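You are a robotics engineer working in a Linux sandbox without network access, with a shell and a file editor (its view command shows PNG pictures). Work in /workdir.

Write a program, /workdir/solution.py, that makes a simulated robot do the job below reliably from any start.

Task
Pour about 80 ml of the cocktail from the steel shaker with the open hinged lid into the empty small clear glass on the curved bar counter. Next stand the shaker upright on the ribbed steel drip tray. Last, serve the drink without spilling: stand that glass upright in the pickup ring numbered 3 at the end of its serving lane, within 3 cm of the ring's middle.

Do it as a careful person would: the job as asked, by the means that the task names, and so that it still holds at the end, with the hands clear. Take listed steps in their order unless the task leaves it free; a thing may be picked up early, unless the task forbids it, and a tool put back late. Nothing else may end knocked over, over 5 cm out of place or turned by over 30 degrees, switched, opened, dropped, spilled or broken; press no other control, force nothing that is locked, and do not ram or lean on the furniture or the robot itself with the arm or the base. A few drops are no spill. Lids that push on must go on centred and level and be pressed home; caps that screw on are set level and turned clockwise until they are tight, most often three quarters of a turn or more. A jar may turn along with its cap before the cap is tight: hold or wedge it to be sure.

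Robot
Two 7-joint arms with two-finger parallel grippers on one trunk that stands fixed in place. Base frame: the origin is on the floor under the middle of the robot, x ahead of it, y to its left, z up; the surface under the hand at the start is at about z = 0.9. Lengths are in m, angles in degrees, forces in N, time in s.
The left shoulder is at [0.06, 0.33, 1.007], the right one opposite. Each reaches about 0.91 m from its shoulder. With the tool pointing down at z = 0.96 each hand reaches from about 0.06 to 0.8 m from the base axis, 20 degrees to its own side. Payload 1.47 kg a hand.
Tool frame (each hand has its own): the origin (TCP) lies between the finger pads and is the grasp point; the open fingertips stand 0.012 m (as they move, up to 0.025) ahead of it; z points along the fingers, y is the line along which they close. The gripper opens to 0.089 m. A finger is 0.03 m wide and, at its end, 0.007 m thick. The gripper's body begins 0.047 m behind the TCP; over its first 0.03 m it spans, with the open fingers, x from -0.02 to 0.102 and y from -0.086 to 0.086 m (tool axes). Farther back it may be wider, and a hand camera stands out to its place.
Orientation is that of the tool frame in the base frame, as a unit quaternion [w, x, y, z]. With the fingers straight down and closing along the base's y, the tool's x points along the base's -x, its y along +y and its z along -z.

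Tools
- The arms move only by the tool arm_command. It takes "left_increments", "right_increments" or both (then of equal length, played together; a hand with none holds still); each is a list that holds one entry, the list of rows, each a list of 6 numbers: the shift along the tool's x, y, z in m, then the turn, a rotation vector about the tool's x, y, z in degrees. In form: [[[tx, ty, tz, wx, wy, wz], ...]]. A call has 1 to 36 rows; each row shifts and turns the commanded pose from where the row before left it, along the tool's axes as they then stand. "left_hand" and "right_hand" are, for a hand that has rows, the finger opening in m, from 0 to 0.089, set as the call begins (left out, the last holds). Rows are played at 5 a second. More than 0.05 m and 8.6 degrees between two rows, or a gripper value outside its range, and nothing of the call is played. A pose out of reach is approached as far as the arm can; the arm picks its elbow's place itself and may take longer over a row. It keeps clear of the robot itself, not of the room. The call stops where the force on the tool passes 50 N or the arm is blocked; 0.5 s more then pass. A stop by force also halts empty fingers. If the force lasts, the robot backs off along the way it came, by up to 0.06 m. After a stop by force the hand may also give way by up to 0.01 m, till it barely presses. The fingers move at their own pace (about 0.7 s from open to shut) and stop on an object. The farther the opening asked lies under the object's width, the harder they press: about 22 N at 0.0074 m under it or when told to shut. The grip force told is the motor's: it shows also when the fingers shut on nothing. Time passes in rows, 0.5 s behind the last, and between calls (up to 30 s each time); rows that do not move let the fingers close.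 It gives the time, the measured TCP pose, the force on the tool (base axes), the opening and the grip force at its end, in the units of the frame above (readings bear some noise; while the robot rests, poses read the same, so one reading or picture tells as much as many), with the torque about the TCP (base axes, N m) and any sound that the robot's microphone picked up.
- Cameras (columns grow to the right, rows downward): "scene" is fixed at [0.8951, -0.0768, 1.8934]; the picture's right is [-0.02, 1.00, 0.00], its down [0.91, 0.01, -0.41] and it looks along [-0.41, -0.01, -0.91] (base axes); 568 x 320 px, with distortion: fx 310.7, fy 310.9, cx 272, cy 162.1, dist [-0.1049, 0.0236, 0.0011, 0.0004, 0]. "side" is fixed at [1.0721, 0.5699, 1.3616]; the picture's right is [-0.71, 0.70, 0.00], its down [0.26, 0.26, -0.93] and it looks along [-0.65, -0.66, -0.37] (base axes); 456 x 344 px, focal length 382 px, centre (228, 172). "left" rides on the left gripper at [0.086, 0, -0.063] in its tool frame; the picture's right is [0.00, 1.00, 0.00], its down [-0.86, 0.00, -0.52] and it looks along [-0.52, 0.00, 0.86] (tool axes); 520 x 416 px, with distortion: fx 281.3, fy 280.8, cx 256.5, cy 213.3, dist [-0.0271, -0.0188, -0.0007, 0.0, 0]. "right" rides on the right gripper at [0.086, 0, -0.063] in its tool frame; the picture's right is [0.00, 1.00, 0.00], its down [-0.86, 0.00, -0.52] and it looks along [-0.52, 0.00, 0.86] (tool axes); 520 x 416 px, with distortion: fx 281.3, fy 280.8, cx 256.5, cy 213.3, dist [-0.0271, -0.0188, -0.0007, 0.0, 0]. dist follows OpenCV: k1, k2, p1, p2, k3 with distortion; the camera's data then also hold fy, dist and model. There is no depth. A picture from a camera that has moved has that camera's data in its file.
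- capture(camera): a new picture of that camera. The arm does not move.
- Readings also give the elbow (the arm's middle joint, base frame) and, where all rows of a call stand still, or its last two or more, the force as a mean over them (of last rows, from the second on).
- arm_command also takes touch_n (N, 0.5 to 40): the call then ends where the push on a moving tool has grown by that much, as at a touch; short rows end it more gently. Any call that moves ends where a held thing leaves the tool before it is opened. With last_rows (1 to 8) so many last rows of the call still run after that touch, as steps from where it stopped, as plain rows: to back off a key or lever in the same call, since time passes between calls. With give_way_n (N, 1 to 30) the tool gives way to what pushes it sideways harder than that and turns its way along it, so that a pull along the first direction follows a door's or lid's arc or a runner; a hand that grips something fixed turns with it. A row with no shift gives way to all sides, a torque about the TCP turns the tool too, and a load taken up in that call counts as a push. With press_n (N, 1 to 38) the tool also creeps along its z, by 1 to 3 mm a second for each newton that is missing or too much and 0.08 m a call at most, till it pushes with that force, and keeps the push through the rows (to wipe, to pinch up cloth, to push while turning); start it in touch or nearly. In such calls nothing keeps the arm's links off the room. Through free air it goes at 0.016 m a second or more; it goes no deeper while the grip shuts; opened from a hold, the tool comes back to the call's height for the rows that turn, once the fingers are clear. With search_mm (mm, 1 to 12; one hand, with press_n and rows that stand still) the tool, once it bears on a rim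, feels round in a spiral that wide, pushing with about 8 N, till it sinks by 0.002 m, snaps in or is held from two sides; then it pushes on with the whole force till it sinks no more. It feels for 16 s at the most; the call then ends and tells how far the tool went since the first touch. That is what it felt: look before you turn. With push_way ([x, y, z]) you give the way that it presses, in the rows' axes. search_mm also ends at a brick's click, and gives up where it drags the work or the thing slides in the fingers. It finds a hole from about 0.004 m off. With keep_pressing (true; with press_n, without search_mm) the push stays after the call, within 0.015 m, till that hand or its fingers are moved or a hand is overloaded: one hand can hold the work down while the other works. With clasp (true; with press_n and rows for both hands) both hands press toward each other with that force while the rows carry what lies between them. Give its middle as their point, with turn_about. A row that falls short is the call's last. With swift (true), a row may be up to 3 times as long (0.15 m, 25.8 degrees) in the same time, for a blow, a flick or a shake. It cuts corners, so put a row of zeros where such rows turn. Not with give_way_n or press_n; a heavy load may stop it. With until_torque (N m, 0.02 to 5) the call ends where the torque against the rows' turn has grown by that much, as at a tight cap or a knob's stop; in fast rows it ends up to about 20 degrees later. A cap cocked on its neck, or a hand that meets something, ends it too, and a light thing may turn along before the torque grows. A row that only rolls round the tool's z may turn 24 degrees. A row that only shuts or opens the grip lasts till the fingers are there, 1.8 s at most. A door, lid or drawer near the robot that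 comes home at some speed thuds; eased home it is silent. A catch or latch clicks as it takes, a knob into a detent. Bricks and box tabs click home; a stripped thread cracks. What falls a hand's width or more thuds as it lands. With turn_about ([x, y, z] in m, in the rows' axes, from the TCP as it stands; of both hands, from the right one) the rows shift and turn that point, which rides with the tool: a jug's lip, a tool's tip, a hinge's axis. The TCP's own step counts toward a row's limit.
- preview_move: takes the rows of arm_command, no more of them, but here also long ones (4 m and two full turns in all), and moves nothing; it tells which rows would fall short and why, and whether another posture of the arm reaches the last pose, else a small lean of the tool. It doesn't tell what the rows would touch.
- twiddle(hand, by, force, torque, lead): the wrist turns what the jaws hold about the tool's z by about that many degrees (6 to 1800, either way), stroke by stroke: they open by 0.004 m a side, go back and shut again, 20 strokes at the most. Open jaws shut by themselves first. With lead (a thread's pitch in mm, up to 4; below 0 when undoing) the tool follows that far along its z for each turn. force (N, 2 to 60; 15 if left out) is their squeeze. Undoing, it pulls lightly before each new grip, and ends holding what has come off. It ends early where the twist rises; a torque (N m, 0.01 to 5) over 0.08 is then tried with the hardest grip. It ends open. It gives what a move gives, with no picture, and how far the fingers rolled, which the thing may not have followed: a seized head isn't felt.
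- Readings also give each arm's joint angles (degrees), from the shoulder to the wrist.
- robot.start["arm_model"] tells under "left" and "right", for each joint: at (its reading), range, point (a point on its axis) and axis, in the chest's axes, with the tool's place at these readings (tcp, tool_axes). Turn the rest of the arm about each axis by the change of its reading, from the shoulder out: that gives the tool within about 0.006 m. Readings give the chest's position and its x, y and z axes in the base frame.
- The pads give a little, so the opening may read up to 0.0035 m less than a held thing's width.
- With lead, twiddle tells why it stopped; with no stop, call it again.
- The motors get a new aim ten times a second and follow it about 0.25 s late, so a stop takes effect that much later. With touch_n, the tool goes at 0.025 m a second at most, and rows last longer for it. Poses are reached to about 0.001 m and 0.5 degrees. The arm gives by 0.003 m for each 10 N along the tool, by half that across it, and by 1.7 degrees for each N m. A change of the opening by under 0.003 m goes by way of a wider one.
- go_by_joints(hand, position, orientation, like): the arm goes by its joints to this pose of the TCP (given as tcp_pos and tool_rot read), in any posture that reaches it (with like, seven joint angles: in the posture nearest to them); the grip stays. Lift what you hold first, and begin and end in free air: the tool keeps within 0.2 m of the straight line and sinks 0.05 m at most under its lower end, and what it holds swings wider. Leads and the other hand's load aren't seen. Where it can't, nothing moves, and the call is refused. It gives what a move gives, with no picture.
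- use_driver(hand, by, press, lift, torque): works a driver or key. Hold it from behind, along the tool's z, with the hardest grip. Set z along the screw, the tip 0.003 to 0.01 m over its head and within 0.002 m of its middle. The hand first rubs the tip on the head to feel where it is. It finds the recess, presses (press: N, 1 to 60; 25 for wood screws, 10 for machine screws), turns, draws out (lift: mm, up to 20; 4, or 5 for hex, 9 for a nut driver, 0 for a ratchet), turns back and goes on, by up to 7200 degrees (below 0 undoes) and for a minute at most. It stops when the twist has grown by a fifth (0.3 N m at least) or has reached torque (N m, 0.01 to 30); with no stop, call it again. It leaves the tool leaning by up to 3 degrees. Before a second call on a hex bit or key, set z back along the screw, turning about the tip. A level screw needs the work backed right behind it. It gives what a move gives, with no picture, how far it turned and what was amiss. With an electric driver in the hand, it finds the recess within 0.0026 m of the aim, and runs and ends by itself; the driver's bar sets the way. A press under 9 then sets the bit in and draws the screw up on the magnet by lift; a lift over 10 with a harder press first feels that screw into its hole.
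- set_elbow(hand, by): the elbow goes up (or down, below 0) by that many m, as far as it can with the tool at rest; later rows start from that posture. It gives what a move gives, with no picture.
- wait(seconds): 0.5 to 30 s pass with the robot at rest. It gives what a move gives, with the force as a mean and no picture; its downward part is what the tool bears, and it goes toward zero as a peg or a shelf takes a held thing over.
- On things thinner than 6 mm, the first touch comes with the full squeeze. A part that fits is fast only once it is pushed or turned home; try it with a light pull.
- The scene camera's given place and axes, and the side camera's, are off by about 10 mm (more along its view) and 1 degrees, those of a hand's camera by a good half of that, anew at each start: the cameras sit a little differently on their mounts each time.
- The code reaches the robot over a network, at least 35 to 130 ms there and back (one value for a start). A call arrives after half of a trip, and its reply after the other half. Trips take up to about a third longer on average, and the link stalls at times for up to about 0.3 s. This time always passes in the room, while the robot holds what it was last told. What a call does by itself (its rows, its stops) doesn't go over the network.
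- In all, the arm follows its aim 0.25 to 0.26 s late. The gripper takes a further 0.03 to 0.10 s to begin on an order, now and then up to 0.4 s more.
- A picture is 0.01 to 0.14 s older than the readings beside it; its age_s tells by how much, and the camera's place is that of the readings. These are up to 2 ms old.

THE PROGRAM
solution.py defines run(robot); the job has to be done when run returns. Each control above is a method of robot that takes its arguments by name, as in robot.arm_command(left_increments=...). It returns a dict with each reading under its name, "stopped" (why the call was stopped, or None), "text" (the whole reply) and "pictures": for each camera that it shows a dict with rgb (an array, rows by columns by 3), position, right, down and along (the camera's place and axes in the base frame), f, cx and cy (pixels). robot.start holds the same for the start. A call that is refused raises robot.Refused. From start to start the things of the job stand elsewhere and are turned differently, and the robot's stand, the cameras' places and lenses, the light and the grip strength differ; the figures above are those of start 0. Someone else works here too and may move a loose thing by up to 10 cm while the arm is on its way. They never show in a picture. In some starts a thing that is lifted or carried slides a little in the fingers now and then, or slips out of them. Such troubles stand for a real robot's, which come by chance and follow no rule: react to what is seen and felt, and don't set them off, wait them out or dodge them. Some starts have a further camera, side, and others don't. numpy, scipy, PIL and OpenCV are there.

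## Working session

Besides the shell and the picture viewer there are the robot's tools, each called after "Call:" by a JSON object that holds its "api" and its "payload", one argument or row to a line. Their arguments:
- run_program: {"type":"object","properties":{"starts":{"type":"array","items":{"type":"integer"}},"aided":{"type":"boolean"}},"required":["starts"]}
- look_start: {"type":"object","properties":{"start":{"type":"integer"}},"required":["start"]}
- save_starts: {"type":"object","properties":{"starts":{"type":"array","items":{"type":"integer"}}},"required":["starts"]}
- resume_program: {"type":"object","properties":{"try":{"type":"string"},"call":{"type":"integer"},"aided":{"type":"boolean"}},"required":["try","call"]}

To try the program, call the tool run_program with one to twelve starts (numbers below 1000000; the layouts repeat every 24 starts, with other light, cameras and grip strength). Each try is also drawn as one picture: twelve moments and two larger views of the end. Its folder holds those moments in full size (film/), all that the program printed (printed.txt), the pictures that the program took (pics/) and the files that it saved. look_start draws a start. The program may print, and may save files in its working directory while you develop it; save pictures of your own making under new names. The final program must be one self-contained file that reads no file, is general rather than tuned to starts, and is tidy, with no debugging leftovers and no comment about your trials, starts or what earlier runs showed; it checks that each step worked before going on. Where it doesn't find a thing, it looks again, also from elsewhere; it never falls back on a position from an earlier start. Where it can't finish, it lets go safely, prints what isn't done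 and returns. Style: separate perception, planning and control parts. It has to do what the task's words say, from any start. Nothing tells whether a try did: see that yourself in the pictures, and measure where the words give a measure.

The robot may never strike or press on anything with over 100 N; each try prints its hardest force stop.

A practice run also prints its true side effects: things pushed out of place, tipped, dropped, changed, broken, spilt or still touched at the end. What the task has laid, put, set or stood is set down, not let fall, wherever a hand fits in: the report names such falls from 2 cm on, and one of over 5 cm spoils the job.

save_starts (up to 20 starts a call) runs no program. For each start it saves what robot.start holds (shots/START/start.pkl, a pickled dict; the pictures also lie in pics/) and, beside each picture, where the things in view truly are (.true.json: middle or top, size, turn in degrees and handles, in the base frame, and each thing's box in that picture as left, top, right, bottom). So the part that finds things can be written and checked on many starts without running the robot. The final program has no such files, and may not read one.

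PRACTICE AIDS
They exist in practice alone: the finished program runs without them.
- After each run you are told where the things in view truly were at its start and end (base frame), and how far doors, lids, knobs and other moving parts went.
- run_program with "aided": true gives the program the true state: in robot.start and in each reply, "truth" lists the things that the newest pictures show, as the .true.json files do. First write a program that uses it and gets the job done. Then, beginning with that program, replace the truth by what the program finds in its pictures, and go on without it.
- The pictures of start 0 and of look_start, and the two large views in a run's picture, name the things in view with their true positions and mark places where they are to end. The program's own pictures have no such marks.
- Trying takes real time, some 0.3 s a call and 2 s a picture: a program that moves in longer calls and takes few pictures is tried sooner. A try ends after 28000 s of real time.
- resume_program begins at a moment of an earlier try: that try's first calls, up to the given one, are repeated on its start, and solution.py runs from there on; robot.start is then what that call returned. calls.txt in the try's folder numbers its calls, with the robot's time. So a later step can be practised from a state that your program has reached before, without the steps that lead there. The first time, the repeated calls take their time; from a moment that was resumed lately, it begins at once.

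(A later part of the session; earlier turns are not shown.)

```bash
cd /workdir && cat src/a_head.py src/b_kin.py
```

```text
"""Pour a drink from the shaker, put the shaker on the drip tray, serve the glass in ring 3.

The parts: the things' shapes, arm kinematics, perception, planning, control and the job.
Lengths are in m and angles in degrees, except joint angles (radians). A pose is a 4 x 4
matrix in the base frame; a thing's own frame stands at the middle of its foot.
"""
from contextlib import suppress
from dataclasses import dataclass, field, replace
from functools import partial
from itertools import islice, product
from types import SimpleNamespace

import cv2
import numpy as np
from scipy import ndimage
from scipy.spatial.transform import Rotation

# ======================================================================================
# The job and the shapes of its things
# ======================================================================================

DRINK_ML = 80.0
RING_NUMBER = 3
COUNTER_Z = 0.9
TRAY_HEIGHT = 0.011
TRAY_Z = COUNTER_Z + TRAY_HEIGHT
TRAY_CORNER = np.array([0.0935, 0.079, 0.0])    # from its middle, with x along its ribs
RING_RADIUS = 0.0465
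LANE_WIDTH = 0.055
LABEL_BEFORE = 0.083            # a ring's number stands this far before its middle
NUMERAL_HEIGHT = 0.023
GLASS_FLOOR = (0.0275, 0.003)   # radius and height of the circle that shows at the glass's foot
GLASS_BOTTOM = (0.028, 0.008)   # radius and height of its inner bottom
SHAKER_BEAD = (0.0415, 0.124)
HINGE = (0.048, 0.168)          # the lid's hinge: out from the shaker's axis, up from its foot
LID_RADIUS = 0.043
LID_LEAN = 25.0                 # the open lid leans outward by this much
NEWTON_PER_ML = 0.00981
EMPTY_SHAKER_ML = 223.0         # the empty shaker weighs as much as this much drink
CAPACITY_TILTS = (45.0, 60.0, 70.0, 74.5, 78.0, 81.3, 84.0, 88.0)
CAPACITY_ML = (420.0, 300.0, 192.0, 138.0, 96.0, 58.0, 33.0, 8.0)   # what the tilted shaker holds
UP = np.array([0.0, 0.0, 1.0])


@dataclass(frozen=True)
class Vessel:
    """A tapered cup, and how it is held: from the side, with the hand's camera on top."""
    name: str
    height: float
    foot_radius: float
    rim_radius: float
    grip_height: float
    grip_pitch: float
    grip_short: float           # the TCP stops this far short of the axis
    grip_width: float

    @property
    def slope(self):
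        return (self.rim_radius - self.foot_radius) / self.height

    @property
    def balls(self):
        """Balls (x, y, z, radius) that cover it, in its own frame."""
        radii = np.linspace(self.foot_radius, self.rim_radius, 4) + 0.003
        balls = [(0, 0, z, r) for z, r in zip(np.linspace(0.015, self.height - 0.012, 4), radii)]
        return np.array(balls + [(*LID[:3, 3], LID_RADIUS + 0.008)] * (self is SHAKER))

    def balls_at(self, pose):
        return np.column_stack([transform(pose, self.balls[:, :3]), self.balls[:, 3]])

    def grasp_pose(self, pose, yaw):
        """The pose of the tool that holds it, pointing along yaw."""
        return make_pose(pose[:3, 3] + UP * self.grip_height - heading(yaw) * self.grip_short,
                         tool_axes(yaw, self.grip_pitch))


SHAKER = Vessel("shaker", 0.165, 0.032, 0.042, 0.100, 15.0, 0.006, 0.079)
GLASS = Vessel("glass", 0.085, 0.029, 0.038, 0.060, 30.0, 0.004, 0.074)
TRAY = SimpleNamespace(name="tray")


@dataclass(frozen=True)
class Room:
    """The poses of the things, and what else the arms have to keep clear of. A thing in a hand is None here."""
    shaker: np.ndarray = None
    glass: np.ndarray = None
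    tray: np.ndarray = None
    drink_ml: float = 0.0           # what the glass holds
    other_arm: np.ndarray = None    # balls (x, y, z, radius) of the other arm and its load
    unseen_z: float = COUNTER_Z     # up to this height the counter may bear things not yet seen

    def without(self, thing):
        return replace(self, **{thing.name: None})

    def having(self, thing, pose):
        return replace(self, **{thing.name: pose})

    def tray_overlap(self, places):
        """How far places lie inside the tray's edge; below zero outside of it."""
        local = (places[..., :2] - self.tray[:2, 3]) @ self.tray[:2, :2]
        return np.min(TRAY_CORNER[:2] - np.abs(local), -1)

    def feet_at(self, places):
        """Where things stand at these places: on the tray or on the counter."""
        return at_height(places, COUNTER_Z + TRAY_HEIGHT * (self.tray is not None and self.tray_overlap(places) > 0))


class Setback(Exception):
    """A step did not work out, and may be tried anew."""


class NoWay(Setback):
    """The arm can't go on as planned."""


class Lost(Setback):
    """A thing is not where it was expected."""

    def __init__(self, name):
        super().__init__(f"the {name} is not in sight")
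        self.name = name


class Trouble(Exception):
    """The job can't be finished."""


def fellow(vessel):
    return GLASS if vessel is SHAKER else SHAKER


def heading(azimuth):
    a = np.radians(azimuth)
    return np.array([np.cos(a), np.sin(a), 0.0])


def azimuth_of(vector):
    return float(np.degrees(np.arctan2(vector[1], vector[0])))


def wrapped(angle):
    return (angle + 180.0) % 360.0 - 180.0


def distance(a, b):
    """Distance along the counter."""
    return float(np.hypot(a[0] - b[0], a[1] - b[1]))


def make_pose(position, rotation=np.eye(3)):
    pose = np.eye(4)
    pose[:3, :3], pose[:3, 3] = rotation, position
    return pose


def shifted(pose, offset):
    return make_pose(pose[:3, 3] + offset, pose[:3, :3])


def standing(place, turn=0.0, z=COUNTER_Z):
    """The pose of an upright thing. A shaker's x axis points to its hinge."""
    return make_pose([place[0], place[1], z], about_z(np.radians(turn)))


def transform(pose, points):
    return np.asarray(points) @ pose[..., :3, :3].swapaxes(-1, -2) + pose[..., None, :3, 3]


def grid(*axes):
    return np.stack(np.meshgrid(*axes, indexing="ij"), -1).reshape(-1, len(axes))


def at_height(places, z):
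    return np.column_stack([places[:, :2], np.broadcast_to(z, len(places))])


def outline_points(thing, pose):
    ring = np.array([heading(a) for a in range(0, 360, 60)])
    if thing is TRAY:
        return transform(pose, ring * 0.08)
    return transform(pose, np.vstack([ring * thing.foot_radius, ring * thing.rim_radius + UP * thing.height]))


def about_z(a):
    c, s, o = np.cos(a), np.sin(a), np.zeros_like(a)
    return np.stack([c, -s, o, s, c, o, o, o, o + 1], -1).reshape(np.shape(a) + (3, 3))


def about_y(a):
    c, s, o = np.cos(a), np.sin(a), np.zeros_like(a)
    return np.stack([c, o, s, o, o + 1, o, -s, o, c], -1).reshape(np.shape(a) + (3, 3))


def lid_frame():
    """The open lid in the shaker's frame: origin at its middle, x away from the hinge, z across."""
    rotation = about_y(np.radians(LID_LEAN - 90.0))
    return make_pose(np.array([HINGE[0], 0.0, HINGE[1]]) + 0.049 * rotation[:, 0], rotation)


LID = lid_frame()


# ======================================================================================
# Kinematics
# ======================================================================================

UPPER_ARM = np.array([0.0525, 0.0, 0.293])
FOREARM = np.array([-0.0775, 0.0, 0.3425])
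WRIST_TO_TCP = np.array([-0.076, 0.0, 0.247])
CAMERA_PLACE = np.array([0.086, 0.0, -0.063])
CAMERA_TILT = 31.2              # a hand's camera looks this much lower than the tool points
OPEN_WIDTH = 0.089
# Joint ranges, narrowed where the arm would be stretched out or fold onto the robot.
JOINT_LOW = np.radians([-175, -74, -175, 26, -175, -93, -175])
JOINT_HIGH = np.radians([175, 118, 175, 172, 175, 178, 175])
# Balls (x, y, z, radius) that cover the left arm, link by link; the right arm is its mirror image.
LINK_BALLS = {
    "upper": [(0, 0, .10, .06), (0, 0, .19, .055)],
    "fore": [(0, -.055, 0, .052), (0, .055, 0, .052), (-.06, 0, 0, .052), (-.0775, 0, .06, .046),
             (-.0775, 0, .12, .046), (-.0775, 0, .175, .046)],
    "strap": [(0, .04, -.125, .038), (0, .07, -.065, .036)],
    "wrist": [(0, -.008, 0, .041), (0, .03, 0, .041), (0, .068, 0, .041), (-.038, 0, .015, .043),
              (-.076, 0, 0, .043), (-.076, 0, .045, .041), (-.076, 0, .09, .041)],
    "tool": [(0, .018, -.125, .039), (0, -.018, -.125, .039), (-.038, 0, -.105, .024),
             (.06, 0, -.093, .012), (.086, 0, -.063, .018),
             (0, .028, -.085, .033), (0, -.028, -.085, .033), (0, .068, -.055, .022),
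             (0, -.068, -.055, .022), (0, .06, -.025, .018), (0, -.06, -.025, .018),
             (0, .05, 0, .016), (0, -.05, 0, .016)],
}
BALL_RADII = np.array([ball[3] for balls in LINK_BALLS.values() for ball in balls])
JAW_BALLS = 8                   # the last ones: palm and fingers
HAND_BALLS = len(LINK_BALLS["wrist"]) + len(LINK_BALLS["tool"])


def tool_axes(yaw, pitch):
    """The tool points along yaw, pitched down, with its camera on top."""
    ahead, p = heading(yaw), np.radians(pitch)
    x, z = ahead * np.sin(p) + UP * np.cos(p), ahead * np.cos(p) - UP * np.sin(p)
    return np.stack([x, np.cross(z, x), z], 1)


def turn_between(a, b):
    """Rotation vector, in a's axes, that leads from pose a to pose b."""
    relative = a[..., :3, :3].swapaxes(-1, -2) @ b[..., :3, :3]
    return Rotation.from_matrix(relative.reshape(-1, 3, 3)).as_rotvec().reshape(relative.shape[:-1])


def blend(a, b, share):
    """Poses part of the way from a to b; share has the shape of the result's leading axes."""
    turn = turn_between(a, b) * share[..., None]
    pose = np.broadcast_to(a, share.shape + (4, 4)).copy()
    step = Rotation.from_rotvec(turn.reshape(-1, 3)).as_matrix().reshape(share.shape + (3, 3))
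    pose[..., :3, :3] = a[..., :3, :3] @ step
    pose[..., :3, 3] += (b[..., :3, 3] - a[..., :3, 3]) * share[..., None]
    return pose


def span(a, b, shift, turn):
    """How many steps of at most this shift and turn it takes from pose a to pose b."""
    return np.maximum(np.linalg.norm(b[..., :3, 3] - a[..., :3, 3], axis=-1) / shift,
                      np.degrees(np.linalg.norm(turn_between(a, b), axis=-1)) / turn)


class Arm:
    """One arm's geometry. Postures may be stacked along leading axes."""

    def __init__(self, name, side):
        self.name, self.side = name, side
        self.shoulder = np.array([0.06, 0.33 * side, 1.007])
        self.sense = np.array([-side, 1, -side, 1, -side, 1, -side], float)

    def links(self, q):
        """Each link's axes and origin."""
        q = np.asarray(q) * self.sense
        swing = about_z(q[..., 0])
        upper = swing @ about_y(q[..., 1]) @ about_z(q[..., 2])
        fore = upper @ about_y(q[..., 3])
        strap = fore @ about_z(q[..., 4])
        wrist = strap @ about_y(q[..., 5])
        elbow = self.shoulder + upper @ UPPER_ARM
        centre = elbow + fore @ FOREARM
        shoulder = np.broadcast_to(self.shoulder, elbow.shape)
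        return {"swing": (swing, shoulder), "upper": (upper, shoulder), "fore": (fore, elbow),
                "strap": (strap, centre), "wrist": (wrist, centre),
                "tool": (wrist @ about_z(q[..., 6] + np.pi), centre + wrist @ WRIST_TO_TCP)}

    def pose(self, q):
        pose = np.zeros(np.shape(q)[:-1] + (4, 4))
        pose[..., :3, :3], pose[..., :3, 3] = self.links(q)["tool"]
        pose[..., 3, 3] = 1.0
        return pose

    def balls(self, q):
        links, mirror = self.links(q), [1, self.side, 1]
        return np.concatenate(
            [links[name][1][..., None, :] + (np.array(balls)[:, :3] * mirror) @ links[name][0].swapaxes(-1, -2)
             for name, balls in LINK_BALLS.items()], -2)

    def follow(self, q, poses):
        """Postures and misses along poses (n, steps, 4, 4), by least joint motion, as the robot goes."""
        postures, misses = [], []
        for k in range(poses.shape[1]):
            for _ in range(2):
                links = self.links(q)
                axes, tcp = links["tool"]
                error = np.hstack([poses[:, k, :3, 3] - tcp,
                                   0.5 * np.cross(axes, poses[:, k, :3, :3], axis=1).sum(2)])
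                joints = [("swing", 2), ("swing", 1), ("upper", 2), ("fore", 1), ("strap", 2),
                          ("wrist", 1), ("tool", 2)]
                turn = np.stack([links[n][0][..., i] for n, i in joints], 1) * self.sense[:, None]
                lever = np.stack([tcp - links[n][1] for n, _ in joints], 1)
                jacobian = np.concatenate([np.cross(turn, lever), turn], 2)
                normal = jacobian.swapaxes(1, 2) @ jacobian + 2e-5 * np.eye(6)
                q = q + (jacobian @ np.linalg.solve(normal, error[..., None]))[..., 0]
            postures.append(q)
            misses.append(np.linalg.norm(error[:, :3], axis=1))
        return np.stack(postures, 1), np.stack(misses, 1)

    def postures(self, pose, rolls):
        """The unflipped postures that reach the pose with these angles of the last joint."""
        roll = np.radians(np.asarray(rolls, float)) * self.sense[6]
        wrist = pose[:3, :3] @ about_z(-roll - np.pi)
        reach = pose[:3, 3] - wrist @ WRIST_TO_TCP - self.shoulder
        a, b = np.linalg.norm(UPPER_ARM), np.linalg.norm(FOREARM)
        bend = ((reach ** 2).sum(1) - a * a - b * b) / (2 * a * b)
        q4 = (np.arccos(np.clip(bend, -1, 1)) + np.arctan2(UPPER_ARM[0], UPPER_ARM[2])
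              - np.arctan2(FOREARM[0], FOREARM[2]))
        in_fore = UPPER_ARM @ about_y(q4) + FOREARM
        in_wrist = np.einsum("nji,nj->ni", wrist, reach)
        sine = -in_wrist[:, 1] / (in_fore[:, 0] + 1e-9)
        valid = (np.abs(bend) < 1) & (np.abs(sine) < 1)
        first, found = np.arcsin(np.clip(sine, -1, 1)), []
        for q5 in (first, np.pi - first):
            q6 = (np.arctan2(in_fore[:, 0] * np.cos(q5), in_fore[:, 2])
                  - np.arctan2(in_wrist[:, 0], in_wrist[:, 2]))
            upper = wrist @ about_y(-q6) @ about_z(-q5) @ about_y(-q4)
            for lean in (1, -1):
                q = np.stack([np.arctan2(lean * upper[:, 1, 2], lean * upper[:, 0, 2]),
                              lean * np.arccos(np.clip(upper[:, 2, 2], -1, 1)),
                              np.arctan2(lean * upper[:, 2, 1], -lean * upper[:, 2, 0]),
                              q4, q5, q6, roll], 1) * self.sense
                q = np.radians(wrapped(np.degrees(q)))
                plain = np.all(np.abs(q[:, [0, 2, 4]]) < np.radians([110, 110, 125]), 1)
                found.append(q[valid & plain & np.all((q > JOINT_LOW) & (q < JOINT_HIGH), 1)])
        return np.vstack(found)


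ARMS = {"left": Arm("left", 1), "right": Arm("right", -1)}


def other(arm):
    return ARMS["right" if arm.name == "left" else "left"]
```

```bash
cd /workdir && cat src/c_see.py
```

```text
# ======================================================================================
# Perception: the things' contours are projected into the hands' pictures and matched to their edges
# ======================================================================================

# A contour's score in one view is about 0.4 if edges follow it, 0 if it is hidden, and -DOUBT if none do.
DOUBT = 0.2
CHANGE_DOUBT = 0.17
FAINT_SCORE = 0.03
CLEAR_SCORE = 0.15
LEAST_LID = 0.2
LEAST_LEVEL = 0.2
LEAST_SUM = 0.6                 # over the views of a survey
LEAST_LEAD = 0.5
LEAST_RING = 1.0
SEARCH_REACH = 0.14             # a thing is sought this far round where it stood
COUNTER_BOUNDS = ((0.32, 1.04), (-0.5, 0.6))
COUNTER_AREA = [np.arange(*bounds, 0.003) for bounds in COUNTER_BOUNDS]
LANES_X = 0.95                  # all lanes cross this line
NOMINAL_MOUNT = make_pose(CAMERA_PLACE, about_y(np.radians(-CAMERA_TILT)) @ about_z(np.pi / 2))
# The open left finger in the tool frame: its outline as the hand's camera sees it, and its knuckle.
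FINGER = np.array([(0.0137, 0.0540, -0.027), (0.0137, 0.0524, 0.0120), (0.0137, 0.0470, 0.0120),
                   (0.0087, 0.0443, 0.0112), (-0.0144, 0.0443, 0.0112), (-0.0148, 0.0443, -0.026)])
KNUCKLE = np.array([(-0.0148, 0.0443, -0.05), (0.015, 0.075, -0.05), (0.015, 0.066, -0.027)])
# Numerals as lines through points (to the right, up), in shares of their height.
NUMERALS = {
    1: [(-.25, .33), (.03, .43), (.03, -.43), (-.25, -.43), (.3, -.43)],
    2: [(-.27, .36), (0, .44), (.2, .36), (.24, .18), (.05, -.08), (-.26, -.42), (.32, -.42)],
    3: [(-.25, .39), (.05, .44), (.22, .34), (.2, .12), (-.1, .03), (.2, -.06), (.26, -.28), (.05, -.44), (-.28, -.38)],
    4: [(.14, -.46), (.14, .44), (-.32, -.2), (.36, -.2)],
}


# ---- contours: a stack of points and of their tangents ----

def strokes(corners, count):
    """A contour along a line through the corners."""
    corners = np.asarray(corners, float)
    steps = np.diff(corners, axis=0)
    ends = np.r_[0.0, np.cumsum(np.linalg.norm(steps, axis=1))]
    at = (np.arange(count) + 0.5) / count * ends[-1]
    k = np.searchsorted(ends, at) - 1
    tangents = steps[k] / np.diff(ends)[k, None]
    return np.stack([corners[k] + tangents * (at - ends[k])[:, None], tangents])


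def circle(radius, z, count):
    angles = (np.arange(count) + 0.5) * 360.0 / count
    return np.array([[radius * heading(a) + UP * z for a in angles], [heading(a + 90.0) for a in angles]])


def inner_circle(drink_ml):
    """Radius and height of the circle that shows in the glass: the drink's surface, or else the floor."""
    bottom, z = GLASS_BOTTOM
    radius = np.cbrt(bottom ** 3 + 3e-6 * drink_ml * GLASS.slope / np.pi)
    return (radius, z + (radius - bottom) / GLASS.slope) if drink_ml > 0 else GLASS_FLOOR


def joined(*contours):
    return np.concatenate(contours, -2)


def with_mirror_image(contour):
    return joined(contour, contour * [1, -1, 1])


def placed(contour, positions, rotations=np.eye(3)):
    """The contour at many places."""
    points, tangents = (part @ rotations.swapaxes(-1, -2) for part in contour)
    return points + positions[:, None], tangents


def contour_pieces(vessel, drink_ml):
    """Rim, sides, and inner circle or foot and bead. A piece has an angle from the eye's side (a fixed part and a
    share of the angle to the vessel's side), a radius, a height, and a length round or up the wall."""
    def ring(radius, z, count, weight=1.0):
        return [(a, 0, radius, z, weight * 2 * np.pi * radius / count, 0) for a in np.arange(count) * 2 * np.pi / count]

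    def front(radius, z):
        return [(0, share, radius, z, 0.3 * radius, 0) for share in np.linspace(-0.8, 0.8, 7)]

    sides = [(0, side, vessel.foot_radius + vessel.slope * z, z, 0, 0.075 * vessel.height)
             for side in (-1, 1) for z in np.linspace(0.1, 0.7, 8) * vessel.height]
    bands = front(*SHAKER_BEAD) + front(vessel.foot_radius, 0.0)
    rest = bands if vessel is SHAKER else ring(*inner_circle(drink_ml), 20, 1.0 + 2.0 * drink_ml / DRINK_ML)
    return np.array(ring(vessel.rim_radius, vessel.height, 30) + sides + rest, np.float32).T


def vessel_contour(pieces, vessel, feet, eye):
    """What an eye sees of a vessel that stands at each of the places."""
    fixed, share, radius, z, round_, up = pieces
    x, y, rise = (eye - feet).astype(np.float32).T[..., None]
    to_side = np.arccos(np.minimum((vessel.foot_radius + vessel.slope * rise) / np.hypot(x, y), 0.9))
    angle = np.arctan2(y, x) + fixed + share * to_side
    cos, sin, out = np.cos(angle), np.sin(angle), up * vessel.slope
    points = np.stack(np.broadcast_arrays(radius * cos, radius * sin, z), -1) + feet[:, None].astype(np.float32)
    return points, np.stack(np.broadcast_arrays(out * cos - round_ * sin, out * sin + round_ * cos, up), -1)


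FINGER_CONTOUR = with_mirror_image(joined(strokes(FINGER[0:2], 14), strokes(FINGER[1:3], 4),
                                          strokes(FINGER[3:5], 10), strokes(FINGER[4:6], 12)))
LID_CONTOUR = circle(LID_RADIUS, 0.0, 32) @ LID[:3, :3].T + [[LID[:3, 3]], [np.zeros(3)]]
LANE_MARKS = joined(circle(RING_RADIUS, 0.0, 48), strokes([(-0.06, -0.03, 0.0), (-0.06, 0.03, 0.0)], 10),
                    *[strokes([(-0.065, y, 0.0), (0.3, y, 0.0)], 60) for y in np.array([-0.5, 0, 0.5]) * LANE_WIDTH])
TRAY_EDGE = strokes(np.array([(1, 1, 0), (-1, 1, 0), (-1, -1, 0), (1, -1, 0), (1, 1, 0)]) * TRAY_CORNER, 40)
TRAY_RIBS = joined(*[strokes(np.array([(-1, y, 0), (1, y, 0)]) * TRAY_CORNER, 5) for y in np.linspace(-0.92, 0.92, 16)])


# ---- pictures ----

@dataclass(frozen=True)
class Shot:
    """A picture from a hand, and the balls (x, y, z, radius) of what may stand in its way."""
    hand: str
    picture: dict
    screens: np.ndarray


def blur(image, sigma):
    return cv2.GaussianBlur(image, (0, 0), sigma)


def edge_tensor(rgb, scale=1.0):
    """Each pixel's edge as a vector at twice its angle, and its energy."""
    smooth = blur(rgb.astype(np.float32), 0.6 * scale)
    gx, gy = (cv2.Scharr(smooth, cv2.CV_32F, *order, scale=scale / 32) for order in ((1, 0), (0, 1)))
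    tensor = blur(np.dstack([(gx * gx - gy * gy).sum(2), 2 * (gx * gy).sum(2), (gx * gx + gy * gy).sum(2)]), 0.6 * scale)
    return tensor[..., :2], tensor[..., 2]


def edge_field(rgb, scale=1.0):
    """The edges, scaled so that a faint one that stands out of the grain counts much like a strong one."""
    edges, energy = edge_tensor(rgb, scale)
    grain = np.exp(blur(np.log(energy + 0.05), 8.0 * scale))
    return 2 * edges / (energy + blur(energy, 1.5 * scale) + grain)[..., None]


class View:
    """A shot made ready for matching. offset is how far the camera sits off its nominal place, in the tool frame."""

    def __init__(self, shot, offset=np.zeros(3), scale=1.0):
        picture = shot.picture
        self.rgb, self.edges = picture["rgb"], edge_field(picture["rgb"], scale)
        self.focal = (float(picture["f"]), float(picture.get("fy", picture["f"])))
        self.centre = (float(picture["cx"]), float(picture["cy"]))
        self.bend = [float(k) for k in picture.get("dist", (0, 0))[:2]]
        axes = np.array([picture[axis] for axis in ("right", "down", "along")]).T
        self.tool = make_pose(picture["position"], axes) @ np.linalg.inv(NOMINAL_MOUNT)
        self.pose = self.tool @ shifted(NOMINAL_MOUNT, offset)
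        self.depth = np.full(self.rgb.shape[:2], 9.0, np.float32)      # how far each pixel sees unhindered
        self.screen(shot.screens)

    @property
    def eye(self):
        return self.pose[:3, 3]

    def local(self, points):
        return (points - self.eye).astype(np.float32) @ self.pose[:3, :3].astype(np.float32)

    def pixels(self, local):
        x, y = (local[..., k] / np.maximum(local[..., 2], 0.005) for k in (0, 1))
        square = np.minimum(x * x + y * y, 2.0)
        scale = 1 + square * (self.bend[0] + square * self.bend[1])
        return x * scale * self.focal[0] + self.centre[0], y * scale * self.focal[1] + self.centre[1]

    def screen(self, balls):
        """Leave out what lies behind the balls."""
        rows, columns = np.ogrid[:self.depth.shape[0], :self.depth.shape[1]]
        x, y = (columns - self.centre[0]) / self.focal[0], (rows - self.centre[1]) / self.focal[1]
        length = np.sqrt(x * x + y * y + 1)
        for centre, radius in zip(self.local(balls[:, :3]), balls[:, 3]):
            if centre[2] > radius:
                hidden = x * centre[0] + y * centre[1] + centre[2] > length * np.sqrt(centre @ centre - radius ** 2)
                self.depth[hidden] = np.minimum(self.depth[hidden], centre[2])

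    def screen_fingers(self):
        for mirror in ([1, 1, 1], [1, -1, 1]):
            corners = self.pixels(self.local(transform(self.tool, np.vstack([FINGER, KNUCKLE]) * mirror)))
            outline = [np.int32(np.column_stack(corners))]
            cv2.fillPoly(self.depth, outline, 0.0)
            cv2.polylines(self.depth, outline, True, 0.0, 9)

    def screen_marks(self, rings, tray):
        """Leave out the strong edges of the lanes, the rings and the tray."""
        marks = np.zeros(self.depth.shape, np.uint8)
        for ring in rings:
            points = self.local(transform(ring, LANE_MARKS[0]))
            points = points[points[:, 2] > 0.05]
            for u, v, depth in zip(*self.pixels(points), points[:, 2]):
                cv2.circle(marks, (int(u), int(v)), int(0.007 * self.focal[0] / depth) + 1, 1, -1)
        points = self.local(transform(tray, 1.06 * TRAY_EDGE[0]))
        if points[:, 2].min() > 0.03:
            cv2.fillPoly(marks, [np.int32(np.column_stack(self.pixels(points)))], 1)
        self.depth[(marks > 0) & (cv2.dilate(edge_tensor(self.rgb)[1], None) > 15.0)] = 0.0

    def sees(self, local):
        return (local[..., 2] > 0.01) & (local[..., 2] < cv2.remap(self.depth, *self.pixels(local), cv2.INTER_NEAREST))

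    def support(self, points, tangents):
        """The scores of many contours: how well edges follow them."""
        local, tangents = self.local(points), tangents.astype(np.float32) @ self.pose[:3, :3].astype(np.float32)
        du, dv = (tangents[..., k] * local[..., 2] - local[..., k] * tangents[..., 2] for k in (0, 1))
        square = du * du + dv * dv + 1e-16
        edge = cv2.remap(self.edges, *self.pixels(local), cv2.INTER_LINEAR)
        along = (edge[..., 0] * (dv * dv - du * du) - edge[..., 1] * 2 * du * dv) / square
        fit = along * np.abs(along) / (np.hypot(edge[..., 0], edge[..., 1]) + 1e-3)
        length = np.sqrt(square) / np.maximum(local[..., 2], 0.03) ** 2
        return ((fit - DOUBT) * self.sees(local) * length).sum(-1) / length.sum(-1)


# ---- searching ----

def score_map(score, axes):
    trials = grid(*axes)
    scores = [score(trials[k:k + 4000]) for k in range(0, len(trials), 4000)]
    return np.concatenate(scores).reshape([len(axis) for axis in axes])


def peaks(scores, axes, count, apart=3):
    """The places and heights of a map's highest peaks."""
    tops = np.flatnonzero(scores == ndimage.maximum_filter(scores, apart))
    tops = tops[np.argsort(-scores.flat[tops])[:count]]
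    return grid(*axes)[tops], scores.flat[tops]


def climb(score, starts, steps):
    """Refine each start with ever finer steps. Gives the results and their scores, the best first."""
    pattern = grid(*[(-1, 0, 1)] * len(steps)) * steps
    for scale in (1.0, 1.0, 0.5, 0.5, 0.25):
        trials = starts[:, None] + pattern * scale
        scores = np.array([score(nearby) for nearby in trials])
        starts = trials[np.arange(len(trials)), scores.argmax(1)]
    order = np.argsort(-scores.max(1))
    return starts[order], scores.max(1)[order]


def search(score, axes, count=12):
    return climb(score, peaks(score_map(score, axes), axes, count)[0], [(axis[1] - axis[0]) / 2 for axis in axes])


def around(middle, reach, step):
    return middle + step * np.arange(-int(reach / step), int(reach / step) + 1)


def agreement(views, score, axes):
    """The sum of the views' score maps; each view may be a few mm off."""
    total = sum(cv2.dilate(score_map(partial(score, view), axes), np.ones((5, 5))) for view in views)
    return blur(total, 1.2)


# ---- the things ----

def camera_offset(shots):
    """Where a hand's camera truly sits, from where its open fingers are in the pictures."""
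    view = View(shots[0])
    view.edges, view.depth[:] = np.mean([edge_field(shot.picture["rgb"]) for shot in shots], 0), 9.0
    axes = view.tool[:3, :3]
    return search(lambda offsets: view.support(*placed(FINGER_CONTOUR, view.tool[:3, 3] - offsets @ axes.T, axes)),
                  [around(0.0, 0.019, 0.001)] * 3)[0][0]


def turned_support(view, contour, trials, z):
    """The support of a contour at trials (x, y, turn)."""
    return view.support(*placed(contour, at_height(trials, z), about_z(np.radians(trials[:, 2]))))


def vessel_support(vessel, room):
    pieces = contour_pieces(vessel, room.drink_ml)
    return lambda view, places: view.support(*vessel_contour(pieces, vessel, room.feet_at(places), view.eye))


def change_doubt(change, scale):
    """What a finding has to score more, to be believed, if it differs that much from what was known."""
    return CHANGE_DOUBT * (1 - np.exp(-0.5 * (change / scale) ** 2))


def find_tray(views, middle, reach):
    """The tray's pose and score: roughly by its ribs, then exactly by its edge as well."""
    def support(contour, trials):
        return sum(turned_support(view, contour, trials, TRAY_Z) for view in views)

    axes = [around(middle[0], reach[0], 0.02), around(middle[1], reach[1], 0.02), np.arange(-90.0, 90.0, 15.0)]
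    x, y, turn = search(partial(support, TRAY_RIBS), axes, 3)[0][0]
    found, scores = search(lambda trials: (2 * support(TRAY_RIBS, trials) + support(TRAY_EDGE, trials)) / 3,
                           [around(x, 0.06, 0.004), around(y, 0.06, 0.004), around(turn, 8.0, 2.5)], 6)
    return standing(found[0], found[0][2], TRAY_Z), scores[0]


def find_vessel(views, vessel, room):
    """The pose, anywhere on the counter, on which the views agree best, and its lead over the next best."""
    places, scores = peaks(agreement(views, vessel_support(vessel, room), COUNTER_AREA), COUNTER_AREA, 2, 21)
    return make_pose(room.feet_at(places)[0]), scores[0] - max(scores[1], 0.0)


def find_vessel_again(view, vessel, room):
    """The pose and score of a vessel in one view, near where it stood."""
    old, support = getattr(room, vessel.name), vessel_support(vessel, room)
    step = 2.0 * np.linalg.norm(view.eye - old[:3, 3] - UP * vessel.height / 2) / view.focal[0]
    places, scores = search(
        lambda places: support(view, places) - change_doubt(np.linalg.norm(places - old[:2, 3], axis=1), 0.012),
        [around(middle, SEARCH_REACH, step) for middle in old[:2, 3]])
    return make_pose(room.feet_at(places)[0], old[:3, :3]), scores[0]


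def find_lid(views, shaker, known):
    """The shaker's pose, turned to where its open lid is seen, and the score. known: its turn is known."""
    (x, y, z), turns = shaker[:3, 3], np.arange(-180.0, 180.0, 2.0)
    axes = (around(x, 0.005, 0.002), around(y, 0.005, 0.002), turns + azimuth_of(shaker[:, 0]))
    scores = sum(score_map(partial(turned_support, view, LID_CONTOUR, z=z), axes).max((0, 1)) for view in views)
    scores = scores - known * change_doubt(turns, 8.0)
    return standing((x, y), axes[2][scores.argmax()], z), scores.max()


def lane_sides(start, end):
    return with_mirror_image(strokes([(start, LANE_WIDTH / 2, 0.0), (end, LANE_WIDTH / 2, 0.0)], 12))


def find_lanes(views):
    """The poses of the serving lanes, with x along them, from right to left."""
    def support(view, trials):
        return turned_support(view, lane_sides(-0.1, 0.2), np.insert(trials, 0, LANES_X, 1), COUNTER_Z)

    axes = (np.arange(-0.6, 0.75, 0.003), np.arange(-40.0, 40.0, 1.0))
    found, scores = peaks(agreement(views, support, axes), axes, 6, (101, 161))
    return [standing((LANES_X, y), turn) for y, turn in sorted(map(tuple, found[scores > LEAST_SUM]))]


def find_ring(views, lane):
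    """The pose and score of the ring in which a lane ends."""
    parts = ((circle(RING_RADIUS, 0.0, 32), 1.0), (lane_sides(-0.04, 0.04), 0.5), (lane_sides(-0.15, -0.07), -0.5))

    def support(view, places):
        feet = transform(lane, at_height(places, 0.0))
        return sum(weight * view.support(*placed(contour, feet, lane[:3, :3])) for contour, weight in parts)

    axes = (np.arange(-0.35, 0.15, 0.003), around(0.0, 0.016, 0.003))
    places, scores = peaks(agreement(views, support, axes), axes, 1)
    return lane @ standing(places[0], z=0.0), scores[0]


def numeral_image(number):
    image = np.full((240, 240), 255, np.uint8)
    cv2.polylines(image, [np.int32(120 + np.array(NUMERALS[number]) * [184, -184])], False, 0, 30)
    return blur(cv2.resize(image, (30, 30), interpolation=cv2.INTER_AREA).astype(np.float32), 1.2)


def read_number(views, ring):
    """The number on the label before a ring; None if no view shows it clearly."""
    steps = np.arange(21.5, -22, -1) * NUMERAL_HEIGHT / 23
    patch = transform(ring, at_height(grid(steps - LABEL_BEFORE, steps), 0.0)).reshape(44, 44, 3)
    votes = np.zeros(len(NUMERALS))
    for view in views:
        local = view.local(patch)
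        if view.sees(local).mean() > 0.95:
            label = cv2.remap(view.rgb.mean(2, dtype=np.float32), *view.pixels(local), cv2.INTER_CUBIC)
            likeness = np.array([cv2.matchTemplate(label, numeral_image(number), cv2.TM_CCOEFF_NORMED).max()
                                 for number in NUMERALS])
            votes += (likeness - likeness.mean()) * (likeness.max() > 0.8)
    return list(NUMERALS)[votes.argmax()] if votes.max() > 0.12 else None


def index_of(number, numbers):
    """Which ring bears the number: as read or, with its label hidden, as its two neighbours tell."""
    for k, row in enumerate(zip([None] + numbers, numbers, numbers[1:] + [None])):
        if row[1] == number and numbers.count(number) == 1 or row[1] is None and set(row[::2]) == {number - 1, number + 1}:
            return k
    return None


def held_poses(vessel, tool, trials):
    """The held vessel's feet and axes for trials: how far its rim is off (ahead, aside, up), its pitch and roll."""
    upright = tool @ np.linalg.inv(vessel.grasp_pose(np.eye(4), 0.0))
    rotations = upright[:3, :3] @ Rotation.from_euler("yx", trials[:, 3:], degrees=True).as_matrix()
    return transform(upright, trials[:, :3] + UP * vessel.height) - rotations[..., 2] * vessel.height, rotations


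def find_held(coarse, fine, vessel, drink_ml):
    """A held vessel's pose in the tool frame, and its score: by its rim, and the glass's floor or drink."""
    contour = circle(vessel.rim_radius, vessel.height, 40)
    if vessel is GLASS:
        contour = joined(contour, circle(*inner_circle(drink_ml), 20))

    def support(view, trials):
        feet, rotations = held_poses(vessel, view.tool, trials)
        looks_in = ((view.eye - feet) * rotations[..., 2]).sum(1) > vessel.height + 0.012
        return view.support(*placed(contour, feet, rotations)) * looks_in - 0.005 * np.hypot(*trials[:, 3:].T)

    axes = [around(0.0, 0.03, 0.002), around(0.0, 0.007, 0.002), np.arange(-0.044, 0.009, 0.002),
            around(0.0, 30.0, 5.0), np.zeros(1)]
    starts = peaks(score_map(partial(support, coarse), axes), axes, 8)[0]
    starts = climb(partial(support, coarse), starts, [0.001, 0.001, 0.001, 2.0, 2.0])[0]
    found, scores = climb(partial(support, fine), starts, [0.0005, 0.0005, 0.0005, 1.0, 1.0])
    feet, rotations = held_poses(vessel, fine.tool, found[:1])
    return np.linalg.inv(fine.tool) @ make_pose(feet[0], rotations[0]), scores[0]


def find_level(view, glass, amounts):
    """Which of the amounts of drink the glass shows, and the score."""
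    surfaces = np.stack([circle(*inner_circle(ml), 60) for ml in amounts], 1)
    scores = view.support(surfaces[0] + glass[:3, 3], surfaces[1])
    k = scores.argmax()
    return amounts[k], scores[k] * (0 < k < len(amounts) - 1)


def believed(finding, least):
    return finding[0] if finding[1] > least else None


class Sight:
    """Finds the things in the hands' shots. It keeps what stays as it is: the cameras' places and the rings."""

    def __init__(self):
        self.offsets, self.rings, self.ring = {}, [], None

    def view(self, shot, room, thing):
        """The view of a shot, without what would hide the thing or look like it."""
        view = View(shot, self.offsets[shot.hand])
        view.screen_fingers()
        if thing is not SHAKER and room.shaker is not None:
            view.screen(SHAKER.balls_at(room.shaker))
        if thing is GLASS and room.tray is not None and room.drink_ml < DRINK_ML / 2:
            view.screen_marks(self.rings, room.tray)
        return view

    def survey(self, shots, drink_ml):
        """The room as the shots show it; what they don't show is None."""
        if self.ring is None:
            self.offsets = {hand: camera_offset([shot for shot in shots if shot.hand == hand])
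                            for hand in {shot.hand for shot in shots}}
        views = [self.view(shot, Room(), None) for shot in shots]
        tray = find_tray(views, np.mean(COUNTER_BOUNDS, 1), np.ptp(COUNTER_BOUNDS, axis=1) / 2)
        room = Room(tray=believed(tray, LEAST_SUM), drink_ml=drink_ml)
        shaker = believed(find_vessel(views, SHAKER, room), LEAST_LEAD)
        if shaker is not None:
            room = room.having(SHAKER, believed(find_lid(views, shaker, known=False), LEAST_LID))
        if self.ring is None:
            self.note_rings([self.view(shot, room, None) for shot in shots])
        glass = believed(find_vessel([self.view(shot, room, GLASS) for shot in shots], GLASS, room), LEAST_LEAD)
        return room.having(GLASS, glass)

    def note_rings(self, views):
        found = [find_ring(views, lane) for lane in find_lanes(views)]
        self.rings = [ring for ring, _ in found]
        k = index_of(RING_NUMBER, [read_number(views, ring) for ring in self.rings])
        self.ring = None if k is None else believed(found[k], LEAST_RING)

    def find(self, thing, shot, room):
        """A thing's pose, near where it stood, and its score."""
        view = self.view(shot, room, thing)
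        if thing is TRAY:
            pose, score = find_tray([view], room.tray[:2, 3], (SEARCH_REACH, SEARCH_REACH))
            return pose, score - change_doubt(distance(pose[:3, 3], room.tray[:3, 3]), 0.02)
        pose, score = find_vessel_again(view, thing, room)
        turned = believed(find_lid([view], pose, known=True), LEAST_LID) if thing is SHAKER else None
        return (pose if turned is None else turned), score

    def shows_place(self, thing, shot, room):
        """Whether the shot has a free view of where a thing stood."""
        view = self.view(shot, room, None)
        return view.sees(view.local(outline_points(thing, getattr(room, thing.name))[None])).mean() > 0.7

    def level(self, shot, room, about_ml):
        """The amount of drink in the glass, if its surface shows near the expected level."""
        return believed(find_level(self.view(shot, room, None), room.glass, around(about_ml, 18.0, 0.5)), LEAST_LEVEL)

    def held(self, vessel, shot, grip, drink_ml):
        """A held vessel's pose in the tool frame; its turn about its own axis is taken from the known grip."""
        coarse, fine = (View(shot, self.offsets[shot.hand], scale) for scale in (3.0, 1.0))
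        amounts = {share * drink_ml * (vessel is GLASS) for share in (0.88, 1.0, 1.12)}
        seen = believed(max((find_held(coarse, fine, vessel, ml) for ml in amounts), key=lambda f: f[1]), CLEAR_SCORE)
        return grip if seen is None else seen @ standing((0, 0), azimuth_of((np.linalg.inv(seen) @ grip)[:, 0]), 0.0)
```

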